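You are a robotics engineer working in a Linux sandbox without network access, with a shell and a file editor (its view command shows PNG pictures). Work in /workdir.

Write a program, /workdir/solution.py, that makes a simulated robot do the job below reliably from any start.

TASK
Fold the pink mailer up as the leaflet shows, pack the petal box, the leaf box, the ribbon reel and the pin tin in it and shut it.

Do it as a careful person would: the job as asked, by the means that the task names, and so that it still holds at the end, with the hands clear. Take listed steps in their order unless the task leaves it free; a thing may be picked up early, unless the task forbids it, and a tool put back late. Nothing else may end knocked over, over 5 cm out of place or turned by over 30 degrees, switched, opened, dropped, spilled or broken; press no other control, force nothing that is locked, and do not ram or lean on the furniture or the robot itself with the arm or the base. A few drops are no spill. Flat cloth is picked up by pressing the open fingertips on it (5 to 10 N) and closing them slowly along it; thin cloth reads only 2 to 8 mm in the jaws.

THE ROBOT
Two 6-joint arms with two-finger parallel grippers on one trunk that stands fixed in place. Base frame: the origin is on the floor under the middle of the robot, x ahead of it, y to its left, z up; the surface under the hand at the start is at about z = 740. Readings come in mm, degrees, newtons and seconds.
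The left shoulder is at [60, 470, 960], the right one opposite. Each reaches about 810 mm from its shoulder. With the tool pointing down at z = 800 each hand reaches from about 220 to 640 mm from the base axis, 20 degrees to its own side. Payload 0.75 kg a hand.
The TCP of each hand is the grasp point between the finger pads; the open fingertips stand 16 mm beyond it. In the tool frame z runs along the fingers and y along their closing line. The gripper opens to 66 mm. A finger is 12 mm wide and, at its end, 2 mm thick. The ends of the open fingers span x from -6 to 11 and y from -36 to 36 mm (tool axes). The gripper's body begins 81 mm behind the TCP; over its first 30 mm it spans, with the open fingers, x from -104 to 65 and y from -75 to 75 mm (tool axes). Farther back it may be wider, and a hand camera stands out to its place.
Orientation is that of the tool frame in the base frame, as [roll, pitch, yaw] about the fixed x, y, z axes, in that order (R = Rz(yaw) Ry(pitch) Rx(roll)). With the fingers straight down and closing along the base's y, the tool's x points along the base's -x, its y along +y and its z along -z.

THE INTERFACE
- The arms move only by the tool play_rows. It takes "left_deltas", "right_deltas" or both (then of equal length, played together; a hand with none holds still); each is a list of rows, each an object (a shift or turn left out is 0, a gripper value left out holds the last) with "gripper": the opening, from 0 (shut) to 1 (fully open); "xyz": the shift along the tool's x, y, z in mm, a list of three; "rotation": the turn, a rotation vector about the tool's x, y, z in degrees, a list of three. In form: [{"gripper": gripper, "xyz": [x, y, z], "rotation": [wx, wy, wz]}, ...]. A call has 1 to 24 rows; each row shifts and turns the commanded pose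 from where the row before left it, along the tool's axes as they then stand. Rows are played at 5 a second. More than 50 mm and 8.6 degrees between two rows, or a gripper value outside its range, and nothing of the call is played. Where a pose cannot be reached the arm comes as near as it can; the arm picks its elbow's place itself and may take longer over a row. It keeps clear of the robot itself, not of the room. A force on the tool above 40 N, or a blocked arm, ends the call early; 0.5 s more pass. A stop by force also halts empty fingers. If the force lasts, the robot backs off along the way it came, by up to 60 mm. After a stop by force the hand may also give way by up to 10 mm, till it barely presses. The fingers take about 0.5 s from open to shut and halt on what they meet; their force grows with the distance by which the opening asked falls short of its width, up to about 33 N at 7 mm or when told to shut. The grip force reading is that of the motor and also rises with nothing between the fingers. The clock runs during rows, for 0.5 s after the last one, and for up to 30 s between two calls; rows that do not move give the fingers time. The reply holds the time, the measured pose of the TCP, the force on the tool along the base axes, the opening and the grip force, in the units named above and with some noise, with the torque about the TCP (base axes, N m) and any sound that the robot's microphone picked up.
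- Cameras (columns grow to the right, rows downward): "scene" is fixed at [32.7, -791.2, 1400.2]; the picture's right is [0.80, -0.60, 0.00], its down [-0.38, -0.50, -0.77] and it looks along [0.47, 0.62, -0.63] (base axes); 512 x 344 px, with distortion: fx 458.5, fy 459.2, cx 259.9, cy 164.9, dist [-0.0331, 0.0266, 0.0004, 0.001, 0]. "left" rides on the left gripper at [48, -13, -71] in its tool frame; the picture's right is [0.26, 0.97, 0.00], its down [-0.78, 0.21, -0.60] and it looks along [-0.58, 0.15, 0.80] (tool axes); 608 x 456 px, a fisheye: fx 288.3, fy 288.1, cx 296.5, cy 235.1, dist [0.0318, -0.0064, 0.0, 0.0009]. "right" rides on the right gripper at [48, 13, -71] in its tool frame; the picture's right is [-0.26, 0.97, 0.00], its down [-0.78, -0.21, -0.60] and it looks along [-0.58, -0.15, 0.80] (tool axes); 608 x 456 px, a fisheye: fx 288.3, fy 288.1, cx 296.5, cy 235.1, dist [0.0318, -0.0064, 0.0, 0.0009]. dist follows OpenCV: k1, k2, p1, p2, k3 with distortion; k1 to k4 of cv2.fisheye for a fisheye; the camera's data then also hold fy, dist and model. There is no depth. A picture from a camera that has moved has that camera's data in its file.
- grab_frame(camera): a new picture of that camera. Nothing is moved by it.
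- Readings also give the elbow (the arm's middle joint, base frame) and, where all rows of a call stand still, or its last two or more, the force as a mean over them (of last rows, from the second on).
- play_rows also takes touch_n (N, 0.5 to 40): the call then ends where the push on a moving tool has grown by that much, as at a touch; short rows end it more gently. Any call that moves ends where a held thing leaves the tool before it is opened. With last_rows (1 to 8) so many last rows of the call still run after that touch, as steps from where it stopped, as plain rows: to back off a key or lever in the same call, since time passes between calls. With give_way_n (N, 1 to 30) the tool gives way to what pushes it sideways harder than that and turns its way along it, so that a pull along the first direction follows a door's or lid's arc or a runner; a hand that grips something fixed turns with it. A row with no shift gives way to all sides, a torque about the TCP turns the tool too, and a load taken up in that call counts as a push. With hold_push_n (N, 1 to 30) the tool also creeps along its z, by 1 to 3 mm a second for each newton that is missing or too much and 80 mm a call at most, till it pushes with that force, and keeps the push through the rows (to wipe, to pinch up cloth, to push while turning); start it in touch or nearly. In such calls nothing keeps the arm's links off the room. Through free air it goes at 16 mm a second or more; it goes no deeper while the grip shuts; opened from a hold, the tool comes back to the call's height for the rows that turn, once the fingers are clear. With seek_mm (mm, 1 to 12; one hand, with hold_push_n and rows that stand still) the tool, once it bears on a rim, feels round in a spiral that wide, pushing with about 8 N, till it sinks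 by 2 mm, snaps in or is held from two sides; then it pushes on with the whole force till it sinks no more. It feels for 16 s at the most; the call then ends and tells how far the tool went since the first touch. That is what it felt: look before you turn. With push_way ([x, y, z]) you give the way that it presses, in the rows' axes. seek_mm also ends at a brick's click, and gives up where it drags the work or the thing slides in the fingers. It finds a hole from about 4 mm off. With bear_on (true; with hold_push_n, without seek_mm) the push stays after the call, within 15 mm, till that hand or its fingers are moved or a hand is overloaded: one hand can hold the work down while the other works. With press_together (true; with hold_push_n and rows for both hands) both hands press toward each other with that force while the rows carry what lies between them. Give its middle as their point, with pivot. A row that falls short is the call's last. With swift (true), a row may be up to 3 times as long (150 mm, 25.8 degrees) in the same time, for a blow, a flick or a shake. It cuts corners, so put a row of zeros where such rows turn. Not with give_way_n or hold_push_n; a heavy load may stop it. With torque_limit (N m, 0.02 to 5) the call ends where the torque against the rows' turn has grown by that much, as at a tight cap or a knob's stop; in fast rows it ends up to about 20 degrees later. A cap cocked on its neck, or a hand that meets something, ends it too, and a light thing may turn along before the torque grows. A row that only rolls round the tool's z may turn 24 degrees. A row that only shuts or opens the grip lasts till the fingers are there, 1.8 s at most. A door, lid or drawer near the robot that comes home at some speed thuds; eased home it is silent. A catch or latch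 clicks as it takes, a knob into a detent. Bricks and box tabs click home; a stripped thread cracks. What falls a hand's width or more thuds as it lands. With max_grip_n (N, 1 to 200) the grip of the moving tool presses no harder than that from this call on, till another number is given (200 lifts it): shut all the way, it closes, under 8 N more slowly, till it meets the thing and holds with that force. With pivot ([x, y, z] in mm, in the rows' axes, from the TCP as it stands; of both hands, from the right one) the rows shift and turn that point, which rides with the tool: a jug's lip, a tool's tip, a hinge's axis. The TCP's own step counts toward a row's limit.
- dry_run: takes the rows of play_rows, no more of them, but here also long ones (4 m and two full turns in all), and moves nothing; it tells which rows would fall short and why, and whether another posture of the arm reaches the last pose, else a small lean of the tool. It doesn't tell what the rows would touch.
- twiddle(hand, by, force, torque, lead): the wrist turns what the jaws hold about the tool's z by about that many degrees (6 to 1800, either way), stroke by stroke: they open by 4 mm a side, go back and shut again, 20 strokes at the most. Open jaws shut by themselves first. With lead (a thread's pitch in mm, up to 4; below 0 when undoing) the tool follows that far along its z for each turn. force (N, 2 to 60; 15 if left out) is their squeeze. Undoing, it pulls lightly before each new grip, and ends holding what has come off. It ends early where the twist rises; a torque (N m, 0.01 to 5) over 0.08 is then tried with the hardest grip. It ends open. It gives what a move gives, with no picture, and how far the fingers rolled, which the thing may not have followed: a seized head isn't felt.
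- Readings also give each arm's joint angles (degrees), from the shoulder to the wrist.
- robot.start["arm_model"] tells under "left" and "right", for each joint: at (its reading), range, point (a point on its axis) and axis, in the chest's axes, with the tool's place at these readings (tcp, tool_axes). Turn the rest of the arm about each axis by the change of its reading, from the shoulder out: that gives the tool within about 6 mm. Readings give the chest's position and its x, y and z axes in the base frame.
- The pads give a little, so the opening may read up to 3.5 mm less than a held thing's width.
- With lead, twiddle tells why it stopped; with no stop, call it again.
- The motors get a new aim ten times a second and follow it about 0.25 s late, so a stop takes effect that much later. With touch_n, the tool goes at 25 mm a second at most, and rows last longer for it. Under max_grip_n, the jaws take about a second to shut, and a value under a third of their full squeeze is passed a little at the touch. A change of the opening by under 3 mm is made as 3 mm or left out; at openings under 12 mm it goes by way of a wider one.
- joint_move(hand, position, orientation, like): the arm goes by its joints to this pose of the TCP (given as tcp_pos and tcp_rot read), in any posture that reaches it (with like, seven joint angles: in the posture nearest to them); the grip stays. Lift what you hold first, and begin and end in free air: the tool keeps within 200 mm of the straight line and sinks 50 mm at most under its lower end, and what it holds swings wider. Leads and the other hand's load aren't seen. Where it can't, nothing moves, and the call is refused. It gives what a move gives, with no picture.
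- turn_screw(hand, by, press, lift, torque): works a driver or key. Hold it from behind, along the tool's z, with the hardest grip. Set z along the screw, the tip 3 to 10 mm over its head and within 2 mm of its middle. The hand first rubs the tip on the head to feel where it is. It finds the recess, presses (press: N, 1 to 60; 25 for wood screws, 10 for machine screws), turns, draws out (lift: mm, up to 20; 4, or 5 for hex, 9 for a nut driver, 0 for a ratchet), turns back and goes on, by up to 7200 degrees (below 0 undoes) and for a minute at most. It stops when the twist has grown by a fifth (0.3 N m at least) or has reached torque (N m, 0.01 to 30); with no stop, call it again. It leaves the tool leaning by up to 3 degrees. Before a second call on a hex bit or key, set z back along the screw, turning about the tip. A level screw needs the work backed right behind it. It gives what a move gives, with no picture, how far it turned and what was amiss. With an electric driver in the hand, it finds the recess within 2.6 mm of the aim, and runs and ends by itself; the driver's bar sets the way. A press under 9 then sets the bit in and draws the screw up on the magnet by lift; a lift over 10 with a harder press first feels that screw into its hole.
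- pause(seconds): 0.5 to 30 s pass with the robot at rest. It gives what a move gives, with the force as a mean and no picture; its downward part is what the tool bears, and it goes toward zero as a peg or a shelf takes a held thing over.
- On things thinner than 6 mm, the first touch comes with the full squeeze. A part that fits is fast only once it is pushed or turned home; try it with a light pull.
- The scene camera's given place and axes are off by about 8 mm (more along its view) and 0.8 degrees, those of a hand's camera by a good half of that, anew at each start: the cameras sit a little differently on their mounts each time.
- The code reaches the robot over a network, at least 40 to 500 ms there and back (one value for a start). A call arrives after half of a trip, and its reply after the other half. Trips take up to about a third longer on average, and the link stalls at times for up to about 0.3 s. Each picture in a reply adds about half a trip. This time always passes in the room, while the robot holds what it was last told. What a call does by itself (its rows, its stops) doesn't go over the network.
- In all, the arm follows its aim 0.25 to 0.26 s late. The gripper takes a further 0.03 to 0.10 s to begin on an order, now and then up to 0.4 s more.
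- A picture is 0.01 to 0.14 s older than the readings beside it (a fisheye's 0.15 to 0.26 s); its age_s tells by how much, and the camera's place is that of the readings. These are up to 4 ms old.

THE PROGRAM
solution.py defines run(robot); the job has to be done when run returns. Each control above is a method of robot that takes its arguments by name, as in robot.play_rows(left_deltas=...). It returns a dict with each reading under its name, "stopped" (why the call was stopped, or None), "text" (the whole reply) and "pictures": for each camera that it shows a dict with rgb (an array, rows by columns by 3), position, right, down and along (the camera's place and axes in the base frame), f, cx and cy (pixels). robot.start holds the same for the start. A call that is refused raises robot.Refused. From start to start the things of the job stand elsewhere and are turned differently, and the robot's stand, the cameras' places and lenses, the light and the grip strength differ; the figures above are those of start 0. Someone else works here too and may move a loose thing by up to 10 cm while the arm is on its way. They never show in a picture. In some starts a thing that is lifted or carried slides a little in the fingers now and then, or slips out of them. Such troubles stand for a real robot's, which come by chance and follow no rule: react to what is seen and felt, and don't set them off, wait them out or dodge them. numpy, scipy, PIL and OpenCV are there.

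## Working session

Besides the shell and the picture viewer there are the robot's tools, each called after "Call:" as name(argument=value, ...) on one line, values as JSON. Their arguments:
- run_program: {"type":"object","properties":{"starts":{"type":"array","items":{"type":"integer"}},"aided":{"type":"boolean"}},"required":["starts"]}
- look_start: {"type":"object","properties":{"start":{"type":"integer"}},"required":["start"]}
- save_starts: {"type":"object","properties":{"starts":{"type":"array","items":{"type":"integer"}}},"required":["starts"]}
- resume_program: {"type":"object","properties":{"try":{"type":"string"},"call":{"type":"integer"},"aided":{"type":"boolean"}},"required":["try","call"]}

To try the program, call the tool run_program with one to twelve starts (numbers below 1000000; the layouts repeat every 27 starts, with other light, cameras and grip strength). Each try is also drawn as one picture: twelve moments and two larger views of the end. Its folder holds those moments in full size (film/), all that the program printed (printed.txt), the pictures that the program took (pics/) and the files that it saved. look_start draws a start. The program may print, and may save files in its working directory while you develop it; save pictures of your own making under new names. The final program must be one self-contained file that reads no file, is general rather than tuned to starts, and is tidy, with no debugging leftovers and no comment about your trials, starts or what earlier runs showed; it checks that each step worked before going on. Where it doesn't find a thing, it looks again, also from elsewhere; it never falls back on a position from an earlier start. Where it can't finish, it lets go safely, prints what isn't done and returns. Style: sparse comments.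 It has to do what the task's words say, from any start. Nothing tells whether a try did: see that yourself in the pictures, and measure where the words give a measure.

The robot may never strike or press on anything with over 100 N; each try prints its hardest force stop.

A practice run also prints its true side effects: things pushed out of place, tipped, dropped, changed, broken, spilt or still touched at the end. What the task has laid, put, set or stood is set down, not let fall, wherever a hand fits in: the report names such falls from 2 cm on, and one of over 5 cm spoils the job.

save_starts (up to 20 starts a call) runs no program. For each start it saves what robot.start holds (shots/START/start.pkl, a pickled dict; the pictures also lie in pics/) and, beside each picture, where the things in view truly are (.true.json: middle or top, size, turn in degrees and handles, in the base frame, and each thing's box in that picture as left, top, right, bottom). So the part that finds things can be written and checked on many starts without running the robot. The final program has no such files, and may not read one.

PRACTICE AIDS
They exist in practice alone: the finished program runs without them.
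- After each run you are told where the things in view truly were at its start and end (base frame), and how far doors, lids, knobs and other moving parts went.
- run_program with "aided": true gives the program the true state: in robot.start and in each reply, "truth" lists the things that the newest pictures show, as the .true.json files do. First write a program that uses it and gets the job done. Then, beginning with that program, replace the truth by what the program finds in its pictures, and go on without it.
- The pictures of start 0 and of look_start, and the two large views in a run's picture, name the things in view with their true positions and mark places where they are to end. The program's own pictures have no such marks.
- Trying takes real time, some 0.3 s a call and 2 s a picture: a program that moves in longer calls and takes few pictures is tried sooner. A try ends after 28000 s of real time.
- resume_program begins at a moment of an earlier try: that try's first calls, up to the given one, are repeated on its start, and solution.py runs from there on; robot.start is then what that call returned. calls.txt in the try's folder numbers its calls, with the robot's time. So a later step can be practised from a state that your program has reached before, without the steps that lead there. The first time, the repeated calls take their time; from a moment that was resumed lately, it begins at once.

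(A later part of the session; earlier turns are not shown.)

```bash
cd /workdir && cat src/a_math.py src/b_arms.py
```

```text
"""Folds the pink mailer, packs the four things in it and shuts it. Lengths in mm, angles in degrees."""
import cv2
import numpy as np
from scipy.ndimage import gaussian_filter1d, map_coordinates
from scipy.optimize import least_squares
from scipy.spatial import ConvexHull
from scipy.spatial.transform import Rotation

EX, EY, EZ = np.eye(3)
HANDS = ('left', 'right')
SIDE = {'left': 1.0, 'right': -1.0}
TABLE = 740.0


class Failed(Exception):
    pass


def vec(*v):
    return np.array(v, float)


def norm(v):
    return float(np.linalg.norm(v))


def unit(v):
    return np.asarray(v, float) / norm(v)


def sin(a):
    return np.sin(np.radians(a))


def cos(a):
    return np.cos(np.radians(a))


def wrap(a, period=360):
    return (a + period / 2) % period - period / 2


def heading(v):
    return float(np.degrees(np.arctan2(v[1], v[0])))


def rot_x(a):
    c, s = cos(a), sin(a)
    return np.array([[1, 0, 0], [0, c, -s], [0, s, c]])


def rot_y(a):
    c, s = cos(a), sin(a)
    return np.array([[c, 0, s], [0, 1, 0], [-s, 0, c]])


def rot_z(a):
    c, s = cos(a), sin(a)
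    return np.array([[c, -s, 0], [s, c, 0], [0, 0, 1]])


def rot(v):
    return cv2.Rodrigues(np.radians(np.asarray(v, float)))[0]


def rotvec(R):
    return Rotation.from_matrix(R).as_rotvec(degrees=True)


def frame(z, x=None, y=None):
    z = unit(z)
    y = unit(np.cross(z, x)) if y is None else unit(np.cross(z, np.cross(y, z)))
    return np.stack([np.cross(y, z), y, z], 1)


def blend(a, b, t):
    return a[0] + (b[0] - a[0]) * t, a[1] @ rot(rotvec(a[1].T @ b[1]) * t)


# ---------------------------------------------------------------- kinematics

UPPER = vec(59.55, 0, 300)
FOREARM, WRIST_TO_TCP = 300.0, 199.7
LOW = vec(-175, -104, 2, -175, -105, -175)
HIGH = vec(175, 70, 178, 175, 126, 175)
TOOL = rot_y(90)


def shoulder(hand):
    return vec(60, 470 * SIDE[hand], 960)


def chain(hand, q):
    m, base = -SIDE[hand], shoulder(hand)
    waist = rot_z(m * q[0])
    elbow = base + waist @ rot_y(q[1]) @ UPPER
    fore = waist @ rot_y(q[1] + q[2] - 90)
    wrist = elbow + fore[:, 0] * FOREARM
    rolled = fore @ rot_x(m * q[3])
    bent = rolled @ rot_y(q[4])
    R = bent @ rot_x(m * q[5]) @ TOOL
    axes = np.array([m * EZ, waist[:, 1], waist[:, 1], m * fore[:, 0], rolled[:, 1], m * bent[:, 0]])
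    return wrist + R[:, 2] * WRIST_TO_TCP, R, axes, np.array([base, base, elbow, wrist, wrist, wrist])


def forward(hand, q):
    return chain(hand, q)[:2]


def jacobian(hand, q, point=None):
    p, _, axes, points = chain(hand, q)
    return np.vstack([np.cross(axes, (p if point is None else point) - points).T, axes.T])


def inverse(hand, p, R, near=None):
    m, w = -SIDE[hand], p - R[:, 2] * WRIST_TO_TCP - shoulder(hand)
    upper, lean = norm(UPPER), heading(UPPER[[2, 0]])
    c = (w @ w - upper ** 2 - FOREARM ** 2) / (2 * upper * FOREARM)
    if abs(c) > 1:
        return None
    bend = np.degrees(np.arccos(c))
    lift = heading([w[2], norm(w[:2])]) - heading([upper + FOREARM * c, FOREARM * sin(bend)]) - lean
    M = (rot_z(heading(w)) @ rot_y(lift + bend + lean - 90)).T @ R @ TOOL.T
    q = vec(m * heading(w), lift, bend + lean, m * heading([-M[2, 0], M[1, 0]]),
            np.degrees(np.arccos(np.clip(M[0, 0], -1, 1))), m * heading([M[0, 2], M[0, 1]]))
    if near is None:
        return q
    both = [q, q * [1, 1, 1, 1, -1, 1] + [0, 0, 0, 180, 0, 180]]
    for s in both:
        s[[3, 5]] = near[[3, 5]] + wrap(s[[3, 5]] - near[[3, 5]])
    return min(both, key=lambda s: np.abs(s - near)[3:].sum())


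# ---------------------------------------------------------------- cameras

class Camera:
    def __init__(self, picture):
        self.rgb = np.ascontiguousarray(picture['rgb'][..., :3])
        self.p = np.array(picture['position'], float)
        u, _, v = np.linalg.svd(np.stack([picture['right'], picture['down'], picture['along']], 1))
        self.R = u @ v
        self.f = vec(picture['f'], picture.get('fy', picture['f']))
        self.c = vec(picture['cx'], picture['cy'])
        self.k = np.array(picture.get('dist', [0] * 5), float)
        self.fisheye = picture.get('model') == 'fisheye'
        self.size = vec(self.rgb.shape[1], self.rgb.shape[0])

    def project(self, points):
        X, k = (points - self.p) @ self.R, self.k
        r = np.hypot(X[..., 0], X[..., 1]) + 1e-9
        if self.fisheye:
            t = np.arctan2(r, X[..., 2])
            u = np.minimum(t * t, 2.5)
            return X[..., :2] * (t * (1 + u * (k[0] + u * (k[1] + u * (k[2] + u * k[3])))) / r)[..., None] * self.f + self.c
        z = np.maximum(X[..., 2], r * 0.7)
        x, y = X[..., 0] / z, X[..., 1] / z
        u = x * x + y * y
        g = 1 + u * (k[0] + u * (k[1] + u * k[4]))
        return np.stack([x * g + 2 * k[2] * x * y + k[3] * (u + 2 * x * x),
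                         y * g + k[2] * (u + 2 * y * y) + 2 * k[3] * x * y], -1) * self.f + self.c

    def ray(self, pixels):
        d, k = (np.asarray(pixels, float) - self.c) / self.f, self.k
        t = r = np.linalg.norm(d, axis=-1) + 1e-9
        for _ in range(8):
            u = t * t
            t = r / (1 + u * (k[0] + u * (k[1] + u * (k[2] + u * k[3] if self.fisheye else k[4]))))
        a = t if self.fisheye else np.arctan(t)
        return np.concatenate([d * (np.sin(a) / r)[..., None], np.cos(a)[..., None]], -1) @ self.R.T

    def on_plane(self, pixels, z):
        d = self.ray(pixels)
        return self.p + d * ((z - self.p[2]) / np.minimum(d[..., 2], -1e-3))[..., None]


# ---------------------------------------------------------------- arms

TIP = vec(3.4, 0, 16)
OPEN = 66.0
STIFFNESS = vec(60, 265, 227, 10, 37, 10.4)


def read_pose(reply, hand):
    return vec(*reply[hand + '_tcp_pos']), Rotation.from_euler('xyz', reply[hand + '_tcp_rot'], degrees=True).as_matrix()


class Droop:
    """Learns how far each joint rests from its command: a constant, gravity, friction and a local remainder."""

    def __init__(self):
        self.x = np.array([[0] * 6, [0, 0.6, 0.4, 0, 0, 0], [0.3, 0.47, 0.33, 0.2, 0.05, 0.2], [0] * 6], float).T
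        self.P = np.array([np.diag(vec(0.15, a, 0.15, 0.12) ** 2) for a in (0.01, 0.2, 0.25, 1, 0.6, 1)])

    @staticmethod
    def terms(hand, q, lag):
        p, R = forward(hand, q)
        lever = -jacobian(hand, q, p + R @ vec(-20, 0, -110))[2] / 300
        return np.stack([np.ones(6), lever, -lag, np.ones(6)], 1)

    def forget(self, turn):
        keep = np.exp(-np.abs(turn).max() / 10)
        self.x[:, 3] *= keep
        self.P[:, 3] *= keep
        self.P[:, :, 3] *= keep
        self.P[:, 3, 3] += (1 - keep ** 2) * 0.12 ** 2

    def learn(self, terms, miss, valid):
        for j in np.flatnonzero(valid & (np.abs(miss) < 1.5)):
            self.P[j, 3, 3] += 0.05 ** 2
            gain = self.P[j] @ terms[j] / (terms[j] @ self.P[j] @ terms[j] + 0.05 ** 2)
            self.x[j] += gain * miss[j]
            self.P[j] -= np.outer(gain, terms[j] @ self.P[j])


class Arm:
    """One arm. Its poses are those of the point between the fingertips, corrected by the calibration."""

    def __init__(self, hand, start):
        self.hand, self.side = hand, SIDE[hand]
        self.offset = np.zeros(6)
        self.read(start)
        camera = Camera(start['pictures'][hand])
        p, R = self.reading
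        self.mount = R.T @ (camera.p - p), R.T @ camera.R
        self.droop = Droop()
        self.grip = self.width
        self.anchor(self.reading)

    def read(self, reply):
        self.reading = read_pose(reply, self.hand)
        rough = np.delete(np.array(reply[self.hand + '_joint angles'], float), 2)
        p, R = forward(self.hand, rough)
        J = jacobian(self.hand, rough) * np.r_[[np.pi / 180] * 3, 1, 1, 1][:, None]
        weight = vec(10, 10, 10, 25, 25, 25)
        miss = np.r_[self.reading[0] - p, rotvec(self.reading[1] @ R.T)]
        A = J * weight[:, None]
        self.q = rough + np.linalg.solve(A.T @ A + np.eye(6) * 25 ** 2, A.T @ (miss * weight))
        self.width = reply[self.hand + '_grip_width']
        self.force = vec(*reply[self.hand + '_ft_force'])

    def anchor(self, pose):
        self.command = pose
        self.aim = self.q.copy()
        self.lag = np.zeros(6)
        self.push = np.zeros(3)
        self.lever = 0.0

    def sag(self, q):
        return (Droop.terms(self.hand, q, self.lag) * self.droop.x).sum(1)

    def learn(self, before):
        miss = self.q - self.aim
        dragged = ((self.q - before) * self.lag > 0.06) | (miss * self.lag < 0)
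        self.droop.learn(Droop.terms(self.hand, self.aim, self.lag), miss, dragged & (np.abs(self.lag) > 0.95))

    def pose_at(self, q):
        p, R = forward(self.hand, q + self.offset)
        return p + R @ TIP, R

    def pose(self):
        return self.pose_at(self.q)

    def target(self):
        return self.pose_at(self.aim)

    def joints_for(self, p, R, near=None):
        q = inverse(self.hand, p - R @ TIP, R, None if near is None else near + self.offset)
        if q is None:
            return None
        q = q - self.offset
        return q if (q > LOW + 3).all() and (q < HIGH - 3).all() and q[2] > 22 else None

    def place_camera(self, camera, q):
        p, R = forward(self.hand, q + self.offset)
        camera.p, camera.R = p + R @ self.mount[0], R @ self.mount[1]

    def command_for(self, q, push):
        """The pose to ask for to get to joints q: ahead of them by the joints' friction and by the push wanted."""
        self.lag = np.clip(self.lag + (q - self.aim) / 0.12, -1, 1)
        self.droop.forget(q - self.aim)
        self.aim, self.push = q, push
        p, R = self.pose_at(q)
        torque = jacobian(self.hand, q, p + R[:, 1] * self.lever)[:3].T @ push / 1000
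        return forward(self.hand, q - self.sag(q) + np.degrees(torque / STIFFNESS))

    def row(self, pose, grip):
        (p0, R0), (p, R) = self.command, pose
        row = {'xyz': (R0.T @ (p - p0)).tolist(), 'rotation': rotvec(R0.T @ R).tolist()}
        if abs(grip - self.grip) > 0.01:
            row['gripper'] = float(np.clip(grip / OPEN, 0, 1))
        self.command, self.grip = pose, grip
        return row

    def line(self, poses, speed=100, grip=None, push=None):
        """Steps of 0.2 s along straight lines through the poses."""
        steps, q, a = [], self.aim, self.target()
        for b in poses:
            b = np.asarray(b[0], float), a[1] if b[1] is None else b[1]
            n = max(norm(b[0] - a[0]) / (0.2 * speed), norm(rotvec(a[1].T @ b[1])) / min(6.5, 1.5 + 0.05 * speed))
            n, t = max(1, int(np.ceil(n - 0.01))), 0.0
            while t < 1 - 1e-6:
                dt = min(1 / n, 1 - t)
                while True:
                    new = self.joints_for(*blend(a, b, t + dt), q)
                    if new is None:
                        raise Failed(f'the {self.hand} arm cannot reach {np.round(b[0])}')
                    if np.abs(new - q).max() < 11 or dt < 0.02 / n:
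                        break
                    dt /= 2
                q, t = new, t + dt
                steps.append(q)
            a = b
        last = ([self.aim] + steps)[-2]
        if np.abs(q - last).max() > 0.5:
            steps[-1:] = [last + (q - last) * t for t in (0.6, 0.88, 1)]
        return self.dress(steps, grip, push)

    def follow(self, stations, speed=45):
        """Steps through stations of pose, opening and push, all three changing evenly."""
        steps, (a, grip, push), q = [], (self.target(), self.grip, self.push), self.aim
        for b, new_grip, new_push in stations:
            n = max(1, int(np.ceil(max(norm(b[0] - a[0]) / (0.2 * speed), norm(rotvec(a[1].T @ b[1])) / 4, abs(new_grip - grip) / 8))))
            for t in np.arange(1, n + 1) / n:
                q = self.joints_for(*blend(a, b, t), q)
                if q is None:
                    raise Failed(f'the {self.hand} arm cannot reach {np.round(b[0])}')
                steps.append((q, grip + (new_grip - grip) * t, push + (new_push - push) * t))
            a, grip, push = b, new_grip, new_push
        return steps

    def swing(self, goal, speed=150, grip=None):
        """Steps along a straight line in the joints."""
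        path = [self.pose_at(self.aim + (goal - self.aim) * t) for t in np.linspace(0, 1, 13)]
        n = max(max(norm(b[0] - a[0]) / (0.2 * speed), norm(rotvec(a[1].T @ b[1])) / 6.5) for a, b in zip(path, path[1:]))
        n = max(1, int(np.ceil(max(n * 12, np.abs(goal - self.aim).max() / 10))))
        share = np.r_[np.arange(1, n), n - 0.4, n - 0.12, n] / n
        return self.dress([self.aim + (goal - self.aim) * t for t in share], grip, None)

    def dress(self, steps, grip, push):
        push = self.push if push is None else np.asarray(push, float)
        return [(q, self.grip if grip is None else grip, self.push + (push - self.push) * (i + 1) / len(steps))
                for i, q in enumerate(steps)]

    def stay(self, n=1, grip=None, push=None):
        return self.dress([self.aim] * n, grip, push)


class Body:
    """Both arms and the cameras."""

    def __init__(self, robot):
        self.robot = robot
        self.arms = {hand: Arm(hand, robot.start) for hand in HANDS}
        self.left, self.right = self.arms['left'], self.arms['right']
        self.reply = robot.start

    def take(self, reply):
        self.reply = reply
        for arm in self.arms.values():
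            arm.read(reply)

    def jump(self, arm, q):
        p, R = forward(arm.hand, q)
        angles = Rotation.from_matrix(R).as_euler('xyz', degrees=True)
        self.take(self.robot.joint_move(hand=arm.hand, position=p.tolist(), orientation=angles.tolist(),
                                        like=np.insert(q, 2, 0).tolist()))
        arm.anchor((p, R))

    def play(self, plans, rest=0, free=False, **options):
        """Plays the arms' steps together. False if the robot ended the move early."""
        before, aims = {arm: arm.q for arm in plans}, []
        for i in range(max(len(steps) for steps in plans.values()) + rest):
            steps = {arm: steps[min(i, len(steps) - 1)] for arm, steps in plans.items()}
            aims.append({arm: (arm.command_for(q, push), grip) for arm, (q, grip, push) in steps.items()})
        self.sounds = ''
        while aims:
            rows, done = {arm: [] for arm in plans}, []
            for aim in aims:
                legs = {arm: (arm.command, pose) for arm, (pose, _) in aim.items()}
                parts = 1 + int(max(max(norm(b[0] - a[0]) / 49, norm(rotvec(a[1].T @ b[1])) / 8.4) for a, b in legs.values()))
                if len(done) + parts > 24:
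                    break
                done += [done[-1] + 1 if done else 1] * parts
                for arm, (a, b) in legs.items():
                    rows[arm] += [arm.row(blend(a, b, (k + 1) / parts), aim[arm][1]) for k in range(parts)]
            self.take(self.robot.play_rows(**{arm.hand + '_deltas': r for arm, r in rows.items()}, **options))
            stop = self.reply['stopped'] or ''
            if 'left the tool' in stop:
                self.slipped = True
                for arm in plans:
                    arm.command, arm.grip = arm.reading, -1.0
                aims = aims[min(done[int(stop.split()[3]) - 1], len(aims) - 1):]
            elif stop or any('out of reach' in key for key in self.reply):
                print('STOP', self.reply['stopped'], [(k, v) for k, v in self.reply.items() if 'out of reach' in k])
                for arm in plans:
                    arm.anchor(arm.reading)
                return False
            else:
                aims = aims[done[-1]:]
        for arm in plans if free else ():
            arm.learn(before[arm])
        return True

    def move(self, arm, p, R=None, speed=100, grip=None, push=None, **options):
        return self.play({arm: arm.line([(p, R)], speed, grip, push)}, **options)

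    def settle(self, *arms, within=1.2, tries=4):
        """Works off what the joints' friction has left of the way to the target."""
        for _ in range(tries):
            plans = {}
            for arm in arms:
                if norm(arm.pose()[0] - arm.target()[0]) < within:
                    continue
                miss = arm.aim - arm.q
                lever = np.linalg.norm(jacobian(arm.hand, arm.q)[:3], axis=0) * np.pi / 180
                off = np.abs(miss) * np.maximum(lever, 1) > 0.4 * within
                arm.lag = np.where(off, np.sign(miss), arm.lag)
                plans[arm] = arm.stay(1)
            if not plans:
                break
            self.play(plans, free=True)

    def picture(self, name):
        camera = Camera(self.robot.grab_frame(camera=name)['pictures'][name])
        if name in self.arms:
            camera.arm, camera.q = self.arms[name], self.arms[name].q.copy()
            camera.arm.place_camera(camera, camera.q)
        return camera
```

```bash
cd /workdir && cat src/c_model.py src/d_calib.py src/e_space.py src/g_moves.py src/h_folds.py
```

```text
# ---------------------------------------------------------------- the mailer

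# The mailer's frame: origin in the middle of the floor, x to the right, y toward the lid, z up.
CARD = 2.8
HALF_L, HALF_W, EAR_X, WALL_H, LID_L, WING_X = 88.3, 54.5, 85.0, 52.8, 105.4, 77.3


def mirrored(points):
    return [(-x, y) for x, y in reversed(points)]


def make_panels():
    """Name: parent, a point and the axis of its crease, outline on the flat blank, cut edges."""
    notch = [(10.3 * cos(a), -107.7 + 10.3 * sin(a)) for a in (180, 135, 90, 45, 0)]
    flap = [(72.6, 212.7), (72.6, 240), (70.1, 249), (63, 256.9), (52, 260.5)]
    slots = [edge for x in (-81.8, 81.8) for y in (-28.6, 28.6) for edge in (
        [(x - 2.2, y - 10.5), (x - 2.2, y + 10.5)], [(x + 2.2, y + 10.5), (x + 2.2, y - 10.5)],
        [(x + 1.5, y - 11.4), (x - 1.5, y - 11.4)], [(x - 1.5, y + 11.4), (x + 1.5, y + 11.4)])]
    rim = [(-85, -107.7)] + notch + [(85, -107.7)]
    panels = {
        'floor': (None, None, None, [(-88.3, -54.5), (88.3, -54.5), (88.3, 54.5), (-88.3, 54.5)], slots),
        'front': ('floor', (0, -54.5), -EX, rim + [(85, -54.5), (-85, -54.5)], [rim]),
        'back': ('floor', (0, 54.5), EX, [(-85, 54.5), (85, 54.5), (85, 107.3), (-85, 107.3)], []),
        'lid': ('back', (0, 107.3), EX, [(-77.3, 107.3), (77.3, 107.3), (77.3, 212.7), (-77.3, 212.7)], []),
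        'flap': ('lid', (0, 212.7), EX, flap + mirrored(flap), [flap + mirrored(flap)])}
    ear = [(85, 58), (131, 58), (135.5, 62), (135.5, 89.5), (110, 104), (85, 105.4)]
    front_ear = [(x, -y) for x, y in reversed(ear)]
    wing = [(77.3, 108.5), (84, 111), (91.6, 115), (100.1, 122.4), (110, 135), (121, 154), (121.1, 191.5), (77.3, 206.7)]
    outer = [(88.3, -56), (141.4, -56), (141.4, 56), (88.3, 56)]
    inner = [(148.1, -51.7), (199.4, -48.9), (199.4, 48.9), (148.1, 51.7)]
    for name, parent, x, outline, cuts in (
            ('front ear', 'front', 85, front_ear, [front_ear]),
            ('back ear', 'back', 85, ear, [ear]),
            ('wing', 'lid', 77.3, wing, [wing[1:]]),
            ('outer', 'floor', 88.3, outer, [outer[:2], outer[2:]]),
            ('top', 'outer', 141.4, [(141.4, -52), (148.1, -51.7), (148.1, 51.7), (141.4, 52)], []),
            ('inner', 'top', 148.1, inner, [inner[:2] + [(199.4, -41)], [(199.4, -15), (199.4, 15)], [(199.4, 41)] + inner[2:]])):
        own = parent in ('outer', 'top')
        panels['right ' + name] = ('right ' * own + parent, (x, 0), -EY, outline, cuts)
        panels['left ' + name] = ('left ' * own + parent, (-x, 0), EY, mirrored(outline), [mirrored(c) for c in cuts])
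    return panels


def edge_samples(cuts, spacing=4.0):
    points, normals = [], []
    for cut in cuts:
        for a, b in zip(np.array(cut[:-1], float), np.array(cut[1:], float)):
            n, t = max(1, int(norm(b - a) / spacing)), unit(b - a)
            points += [np.r_[a + (b - a) * (i + 0.5) / n, 0] for i in range(n)]
            normals += [vec(t[1], -t[0], 0)] * n
    return np.reshape(points, (-1, 3)), np.reshape(normals, (-1, 3))


PANELS = make_panels()
CREASES = [name for name in PANELS if name != 'floor']
EDGES = {name: edge_samples(panel[4]) for name, panel in PANELS.items()}
FLAT_POINTS, FLAT_NORMALS = (np.concatenate([e[i] for e in EDGES.values()]) for i in (0, 1))


class Mailer:
    def __init__(self, x, y, yaw):
        self.state = dict.fromkeys(CREASES, 0.0)
        self.state.update(x=x, y=y, yaw=yaw)

    def frames(self, **changes):
        """For each panel, the turn and shift that take it from the flat blank to where it is."""
        s = {**self.state, **changes}
        out = {'floor': (rot_z(s['yaw']), vec(s['x'], s['y'], TABLE + CARD / 2))}
        for name in CREASES:
            parent, point, axis = PANELS[name][:3]
            R, p = out[parent]
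            turn, point = rot(axis * s[name]), vec(*point, 0)
            out[name] = R @ turn, p + R @ (point - turn @ point)
        return out

    @property
    def R(self):
        return rot_z(self.state['yaw'])

    def at(self, x, y, z=0.0):
        """The world's point for a point in the mailer's frame; z counts from the table."""
        return self.R @ vec(x, y, z) + vec(self.state['x'], self.state['y'], TABLE)

    def local(self, p):
        return (p - self.at(0, 0)) @ self.R


# ---------------------------------------------------------------- edges in pictures

def prepare(camera):
    if hasattr(camera, 'pink'):
        return
    rgb = camera.rgb.astype(np.float32)
    camera.light = rgb.sum(-1)
    camera.pink = np.maximum(rgb[..., 0] - rgb[..., 1], 0)
    dark = (cv2.blur(camera.light, (3, 3)) < 130).astype(np.uint8)
    camera.hidden = cv2.dilate(cv2.erode(dark, np.ones((13, 13))), np.ones((19, 19)))


def find_edges(camera, points, tangents, normals, reach):
    """Searches across each projected edge point for the place where pink ends."""
    prepare(camera)
    uv = camera.project(points)
    t = camera.project(points + tangents) - uv
    n = np.stack([t[:, 1], -t[:, 0]], 1) / (np.linalg.norm(t, axis=1)[:, None] + 1e-9)
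    n *= np.sign(((camera.project(points + normals) - uv) * n).sum(1))[:, None]
    s = np.arange(-reach - 4, reach + 4.01, 0.5)
    grid = (uv[:, None] + n[:, None] * s[None, :, None]).transpose(2, 0, 1)[::-1]
    pink, light = (map_coordinates(image, grid, order=1) for image in (camera.pink, camera.light))
    drop = -gaussian_filter1d(pink, 1.5, axis=1, order=1)
    k = (drop * np.exp(-0.5 * (s / (0.9 * reach)) ** 2))[:, 6:-6].argmax(1) + 6
    i = np.arange(len(points))
    before, peak, after = drop[i, k - 1], drop[i, k], drop[i, k + 1]
    found = uv + n * (s[k] + 0.5 * np.clip((before - after) / (2 * (before - 2 * peak + after) - 1e-9), -1, 1))[:, None]
    ok = (pink[i, k - 5] > 0.06 * light[i, k - 5]) & (peak > 1.5) & (peak >= np.maximum(before, after))
    ok &= np.minimum(pink[i, k + 2], pink[i, k + 5]) < 0.55 * pink[i, k - 5]
    ok &= (found > 4).all(1) & (found < camera.size - 5).all(1)
    ok &= map_coordinates(camera.hidden, found.T[::-1], order=0, cval=1) == 0
    return found, n, ok


def flat_edges(state):
    R = rot_z(state[2])
    normals = FLAT_NORMALS @ R.T
    return FLAT_POINTS @ R.T + vec(state[0], state[1], TABLE + CARD), np.cross(EZ, normals), normals


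def solve(residuals, x, prior, spread, scale, rounds=4):
    """Robust least squares with a Gaussian prior; gives the solution, its residuals and its covariance."""
    x = x.copy()
    for _ in range(rounds):
        r = residuals(x)
        J = np.stack([(residuals(x + 0.02 * e) - r) / 0.02 for e in np.eye(len(x))], 1)
        step = np.zeros(len(x))
        for _ in range(3):
            w = 1 / (scale ** 2 + (r + J @ step) ** 2)
            H = J.T @ (J * w[:, None]) + np.diag(spread ** -2.0)
            step = -np.linalg.solve(H, J.T @ (w * r) + (x - prior) / spread ** 2)
        x += step
        if np.abs(step).max() < 0.3:
            break
    return x, residuals(x), np.linalg.inv(H)


# ---------------------------------------------------------------- finding the blank, calibrating the arms

def pink_mask(rgb):
    r, g, b = cv2.blur(rgb.astype(np.float32), (3, 3)).transpose(2, 0, 1)
    light = r + g + b
    return (r - g > 0.055 * light) & (g > 0.45 * r) & (b > 0.82 * g) & (light > 130)


def green_mask(rgb):
    r, g, b = cv2.blur(rgb.astype(np.float32), (3, 3)).transpose(2, 0, 1)
    return (g - r > 0.02 * (r + g + b)) & (g > b)


def top_view(camera, image, xs, ys, z=TABLE):
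    X, Y = np.meshgrid(xs, ys, indexing='ij')
    uv = camera.project(np.stack([X, Y, np.full_like(X, z)], -1)).astype(np.float32)
    return cv2.remap(image, uv[..., 0], uv[..., 1], cv2.INTER_LINEAR)


def match_blank(cameras, yaws, middle, reach, cell=5.0):
    """The place and turn at which the flat blank best covers pink and leaves the table green."""
    half = int(300 / cell)
    xs, ys = (c + cell * np.arange(-half - int(reach / cell), half + int(reach / cell) + 1) for c in middle[:2])
    evidence = sum(top_view(c, pink_mask(c.rgb).astype(np.float32) - green_mask(c.rgb), xs, ys) for c in cameras)
    best = (-np.inf,)
    for yaw in yaws:
        shape = np.zeros((2 * half + 1, 2 * half + 1), np.uint8)
        for panel in PANELS.values():
            corners = np.array(panel[3]) @ rot_z(yaw)[:2, :2].T / cell + half
            cv2.fillPoly(shape, [np.round(corners[:, ::-1] * 16).astype(np.int32)], 1, shift=4)
        shape = 2.0 * shape - cv2.dilate(shape, np.ones((9, 9)))
        _, score, _, (j, i) = cv2.minMaxLoc(cv2.matchTemplate(evidence, shape.astype(np.float32), cv2.TM_CCORR))
        best = max(best, (score * cell ** 2, xs[i + half], ys[j + half], float(yaw)))
    return best[0], vec(*best[1:])


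def align_camera(camera, blank):
    """Finds the flat blank's edges in one picture by moving the camera freely until they fit."""
    _, seen = match_blank([camera], blank[2] + np.arange(-18, 19, 2), blank, 60, 4.0)
    turn = rot_z(blank[2] - seen[2])
    p = turn @ (camera.p - vec(*seen[:2], 0)) + vec(*blank[:2], 0)
    R, x = turn @ camera.R, np.zeros(6)
    camera.p, camera.R = p, R
    points, tangents, normals = flat_edges(blank)
    for reach in (30, 20, 12, 8, 5, 3):
        found, n, ok = find_edges(camera, points, tangents, normals, reach)

        def residuals(x):
            camera.p, camera.R = p + x[:3], rot(x[3:]) @ R
            return ((camera.project(points[ok]) - found[ok]) * n[ok]).sum(1)

        if ok.sum() < 50:
            return False
        x, r, _ = solve(residuals, x, np.zeros(6), vec(15, 15, 15, 4, 4, 4), reach / 6)
    good = np.abs(r) < 1
    keep = np.flatnonzero(ok)[good]
    camera.matches = keep, found[keep], n[keep]
    return good.mean() > 0.8 and good.sum() > 60


def finger_edges(width):
    """Points, tangents and inward points along the open fingers' outlines, in the tool's frame."""
    lines = (((-1.5, 0, 16.1), (-23.0, 5.9, -44.1), np.linspace(0.03, 1, 14)),
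             ((8.3, 2.3, 16.1), (16.5, 19.4, -24.1), np.linspace(0.05, 1, 14)),
             ((-1.5, 0, 16.1), (8.3, 0, 16.1), np.linspace(0.2, 0.8, 5)))
    rows = []
    for mirror in (vec(1, 1, 1), vec(1, -1, 1)):
        for a, b, shares in lines:
            a, b, inside = ((vec(*v) + EY * width / 2) * mirror for v in (a, b, (4, 3, -4)))
            t = unit(b - a)
            rows += [(p, t, inside + t * ((p - inside) @ t)) for p in a + (b - a) * shares[:, None]]
    return np.array(rows).transpose(1, 0, 2)


def fit_mount(arm, cameras):
    """Where the hand's camera really sits, from how it sees the hand's own fingers."""
    (p, R), x = arm.mount, np.zeros(6)
    points, tangents, inside = finger_edges(arm.width)
    camera, i = cameras[0], np.arange(len(points))
    for other in cameras:
        prepare(other)
    light = np.mean([other.light for other in cameras], 0)

    def seen(x, points):
        camera.p, camera.R = p + x[:3], rot(x[3:]) @ R
        return camera.project(points)

    for reach in (50, 40, 25, 15, 8, 4, 3):
        uv = seen(x, points)
        t = seen(x, points + tangents) - uv
        n = np.stack([t[:, 1], -t[:, 0]], 1) / np.linalg.norm(t, axis=1)[:, None]
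        n *= np.sign(((uv - seen(x, inside)) * n).sum(1))[:, None]
        s = np.arange(-reach - 3, reach + 3.01, 0.5)
        v = map_coordinates(light, (uv[:, None] + n[:, None] * s[None, :, None]).transpose(2, 0, 1)[::-1], order=1, mode='nearest')
        rise = gaussian_filter1d(v, 1.5, axis=1, order=1)
        k = (rise / (np.roll(v, 5, 1) + 30) * np.exp(-0.5 * (s / reach) ** 2))[:, 6:-6].argmax(1) + 6
        k += np.stack([rise[i, k + j] for j in range(-2, 3)], 1).argmax(1) - 2
        before, peak, after = rise[i, k - 1], rise[i, k], rise[i, k + 1]
        found = uv + n * (s[k] + 0.5 * np.clip((before - after) / (2 * (before - 2 * peak + after) - 1e-9), -1, 1))[:, None]
        x, r, _ = solve(lambda x: ((seen(x, points) - found) * n).sum(1)[peak > 5] / 2, x, np.zeros(6),
                        vec(4, 4, 5, 0.3, 0.3, 0.3), reach / 10)
    arm.mount = p + x[:3], rot(x[3:]) @ R
    return float(np.median(np.abs(r)) * 2)


def fit_arms(arms, cameras, blank, mounts):
    """Joint offsets, camera mounts and the blank's place from the edges found in all pictures."""
    def residuals(x):
        for arm, mount, own in zip(arms, mounts, (x[3:15], x[15:])):
            arm.offset = own[:6].copy()
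            arm.mount = mount[0] + own[6:9], rot(own[9:]) @ mount[1]
        points, out = flat_edges(x[:3])[0], []
        for camera in cameras:
            camera.arm.place_camera(camera, camera.q)
            keep, found, n = camera.matches
            out.append(((camera.project(points[keep]) - found) * n).sum(1) / 6)
        return np.concatenate(out)

    prior = np.r_[blank, np.zeros(24)]
    spread = np.r_[30, 30, 5, [1, 1, 1, 3, 3, 6, 0.3, 0.3, 0.3, 0.25, 0.25, 0.25] * 2]
    x = prior
    for scale in (3, 0.6, 0.2):
        x, r, _ = solve(residuals, x, prior, spread, scale, 6)
    return x[:3], float(np.median(np.abs(r)) * 6)


# ---------------------------------------------------------------- room for the hands

PLATE_X, PLATE_Z = 185.0, 875.0


def box_corners(xs, ys, zs):
    return np.array([(x, y, z) for x in xs for y in ys for z in zs], float) - TIP


def solid(corners):
    return corners, np.unique(ConvexHull(corners).equations.round(4), axis=0)


FINGER = np.array([(-1.5, 0, 16), (8.3, 0, 16), (-1.5, 2.3, 16), (8.3, 2.3, 16), (-31, 8, -65), (-31, 30, -65),
                   (28, 6, -45), (28, 26, -45), (-31, 8, -81), (28, 8, -81), (-31, 32, -81), (28, 32, -81)]) - TIP
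FINGERS = solid(FINGER), solid(FINGER * (1, -1, 1))
CASING = [solid(box_corners(*spans)) for spans in (
    ((-40, 32), (-75, 75), (-81, -125)), ((-122, -40), (-24, 24), (-87, -153)),
    ((32, 67), (-28, 28), (-78, -112)), ((-42, 42), (-45, 45), (-125, -235)))]


def casing_points():
    steps = np.linspace(0, 1, 6)
    weights = np.array([[a * b * c for a in (1 - u, u) for b in (1 - v, v) for c in (1 - w, w)]
                        for u in steps for v in steps for w in steps if {u, v, w} & {0, 1}])
    return np.concatenate([weights @ corners for corners, _ in CASING])


CASING_POINTS = casing_points()


def hand_points(pose, width):
    finger = np.concatenate([FINGER, (FINGER[:4] + FINGER[8:]) / 2, (3 * FINGER[:4] + FINGER[8:]) / 4]) + EY * width / 2
    return np.concatenate([CASING_POINTS, finger, finger * (1, -1, 1)]) @ pose[1].T + pose[0]


def gaps(pose, width, points):
    """About how far the points are from the fingers and from the rest of the hand."""
    local = (points - pose[0]) @ pose[1]
    local = local[np.abs(local - (0, 0, -120)).max(1) < 170]

    def gap(planes, points):
        return (points @ planes[:, :3].T + planes[:, 3]).max(1).min(initial=50)

    return (min(gap(planes, local - EY * s * width / 2) for (_, planes), s in zip(FINGERS, (1, -1))),
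            min(gap(planes, local) for _, planes in CASING))


def panel_points(outline, spacing=8.0):
    outline = np.array(outline, np.float32)
    low, high = outline.min(0), outline.max(0)
    grid = [(x, y) for x in np.arange(low[0] + 3, high[0], spacing) for y in np.arange(low[1] + 3, high[1], spacing)]
    inside = [(x, y, 0) for x, y in grid if cv2.pointPolygonTest(outline, (float(x), float(y)), False) > 0]
    return np.concatenate([inside, edge_samples([list(outline) + [outline[0]]], spacing / 2)[0]])


SURFACES = {name: panel_points(panel[3]) for name, panel in PANELS.items()}


def mailer_points(mailer, without=(), **changes):
    return np.concatenate([SURFACES[name] @ R.T + p for name, (R, p) in mailer.frames(**changes).items() if name not in without])


def plate_gap(arm, q, width):
    points = hand_points((forward(arm.hand, q)[0], forward(arm.hand, q)[1]), width) + forward(arm.hand, q)[1] @ TIP
    return np.maximum(points[:, 0] - PLATE_X, points[:, 2] - PLATE_Z).min()


def leaning(toward, angle, camera):
    """The tool pointing down, its wrist leaning toward one direction and its camera on the side of another."""
    return frame(-unit(toward) * sin(angle) - EZ * cos(angle), x=camera)


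# ---------------------------------------------------------------- moving about

class Mover:
    """Takes the hands from place to place, clear of the mailer, the things, the leaflet and each other."""

    def __init__(self, robot):
        self.body = Body(robot)
        self.arms = self.left, self.right = self.body.left, self.body.right
        self.mailer = None
        self.things = {}
        self.table_edge, self.leaflet = 250.0, 540.0

    def other(self, arm):
        return self.right if arm is self.left else self.left

    def obstacles(self, arm):
        other = self.other(arm)
        return (mailer_points(self.mailer) if self.mailer else np.zeros((0, 3))), hand_points(other.pose(), other.width)

    def room(self, arm, q, width, obstacles):
        """The least room that the hand has in this posture, beyond the margins that it needs."""
        pose = arm.pose_at(q)
        points = hand_points(pose, width)
        height = points[:, 2] - TABLE
        return min(min(gaps(pose, width, obstacles[0])) - 6, min(gaps(pose, width, obstacles[1])) - 20,
                   height.min() - 30, plate_gap(arm, q, width) - 5, (self.leaflet + 0.55 * height - points[:, 0]).min() - 15)

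    def home(self, arm):
        return arm.joints_for(vec(310, 370 * arm.side, 950), frame(-EZ, x=-EX))

    def route(self, arm, goal, width):
        """Postures to swing through on the way to the goal."""
        obstacles, start = self.obstacles(arm), arm.aim
        width = max(width, arm.width)

        def room(a, b):
            n = 2 + int(np.abs(b - a).max() / 4)
            return min(self.room(arm, a + (b - a) * t, width, obstacles) for t in np.linspace(0, 1, n))

        def exits(q):
            p, R = arm.pose_at(q)
            found = [arm.joints_for(p + shift, R, q) for shift in (
                EZ * 50, -R[:, 2] * 70 + EZ * 20, vec(0, 90 * arm.side, 70), vec(-20, 170 * arm.side, 90), EZ * 150)]
            return [f for f in found if f is not None]

        need = min(0, self.room(arm, start, width, obstacles), self.room(arm, goal, width, obstacles)) - 1
        if room(start, goal) >= need:
            return [goal]
        outs = [[]] + [[q] for q in exits(start) if room(start, q) >= need]
        ins = [[]] + [[q] for q in exits(goal) if room(q, goal) >= need]
        for via in ([], [self.home(arm)]):
            for a, b in sorted(((a, b) for a in range(len(outs)) for b in range(len(ins))), key=sum):
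                middle = ([start] + outs[a])[-1:] + via + (ins[b] + [goal])[:1]
                if all(room(u, v) >= need for u, v in zip(middle, middle[1:])):
                    return outs[a] + via + ins[b] + [goal]
        raise Failed(f'the {arm.hand} hand finds no clear way')

    def swing(self, arm, goal, grip=None):
        grip = arm.grip if grip is None else grip
        for q in self.route(arm, goal, grip):
            if not self.body.play({arm: arm.swing(q, 200, grip)}, free=True):
                raise Failed(f'the {arm.hand} hand was stopped on its way')

    def travel(self, arm, p, R, grip=None):
        q = arm.joints_for(p, R)
        if q is None:
            raise Failed(f'the {arm.hand} arm cannot reach {np.round(p)}')
        self.swing(arm, q, grip)

    def park(self, arm):
        self.swing(arm, self.home(arm))

    def withdraw(self, arm, shift, grip=None):
        self.body.play({arm: arm.stay(2, push=np.zeros(3), grip=grip)})
        self.body.move(arm, arm.target()[0] + shift, speed=80)

    def press(self, arm, p, R, force, above=45):
        """Sets the shut fingertips on a point and leans on it."""
        self.travel(arm, p + EZ * above, R, 0)
        self.body.move(arm, p + EZ * 8, speed=80, free=True)
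        self.body.settle(arm, within=2)
        self.body.play({arm: arm.line([(p - EZ, R)], 25, push=-EZ * min(force, 3))})
        self.body.play({arm: arm.stay(3, push=-EZ * force)})


# ---------------------------------------------------------------- folding

class Crease:
    """The plane across a crease at one place along it. Angles count from the panel's flat position."""

    def __init__(self, mailer, name, along, camera=1):
        parent, point, axis = PANELS[name][:3]
        R, p = mailer.frames()[parent]
        self.origin = R @ (vec(*point, 0) + np.abs(axis) * along) + p
        self.axis, self.up = R @ axis, R[:, 2]
        self.out = np.cross(self.up, self.axis)
        self.camera = self.axis * camera

    def ray(self, angle):
        return self.out * cos(angle) + self.up * sin(angle)

    def at(self, angle, radius, under=0.0):
        return self.origin + self.ray(angle) * radius + self.ray(angle - 90) * under

    def plane(self, p):
        return vec((p - self.origin) @ self.out, (p - self.origin) @ self.up)

    def tool(self, angle):
        return frame(-self.ray(angle), x=self.camera)

    def outer_finger(self, p, angle, width):
        """The pose, with the wrist toward that angle, that has the outer fingertip at p."""
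        return p + self.ray(angle + 90) * width / 2, self.tool(angle)


def ease(arm, poses, width=OPEN):
    """How far the arm stays from its limits along these poses; below zero it cannot follow them."""
    least, q = 40.0, None
    for pose in poses:
        q = arm.joints_for(*pose, q)
        if q is None:
            return -50.0
        least = min(least, (q - LOW).min() - 8, (HIGH - q).min() - 8, q[2] - 30, q[4] - 14, plate_gap(arm, q, width))
    return least
```

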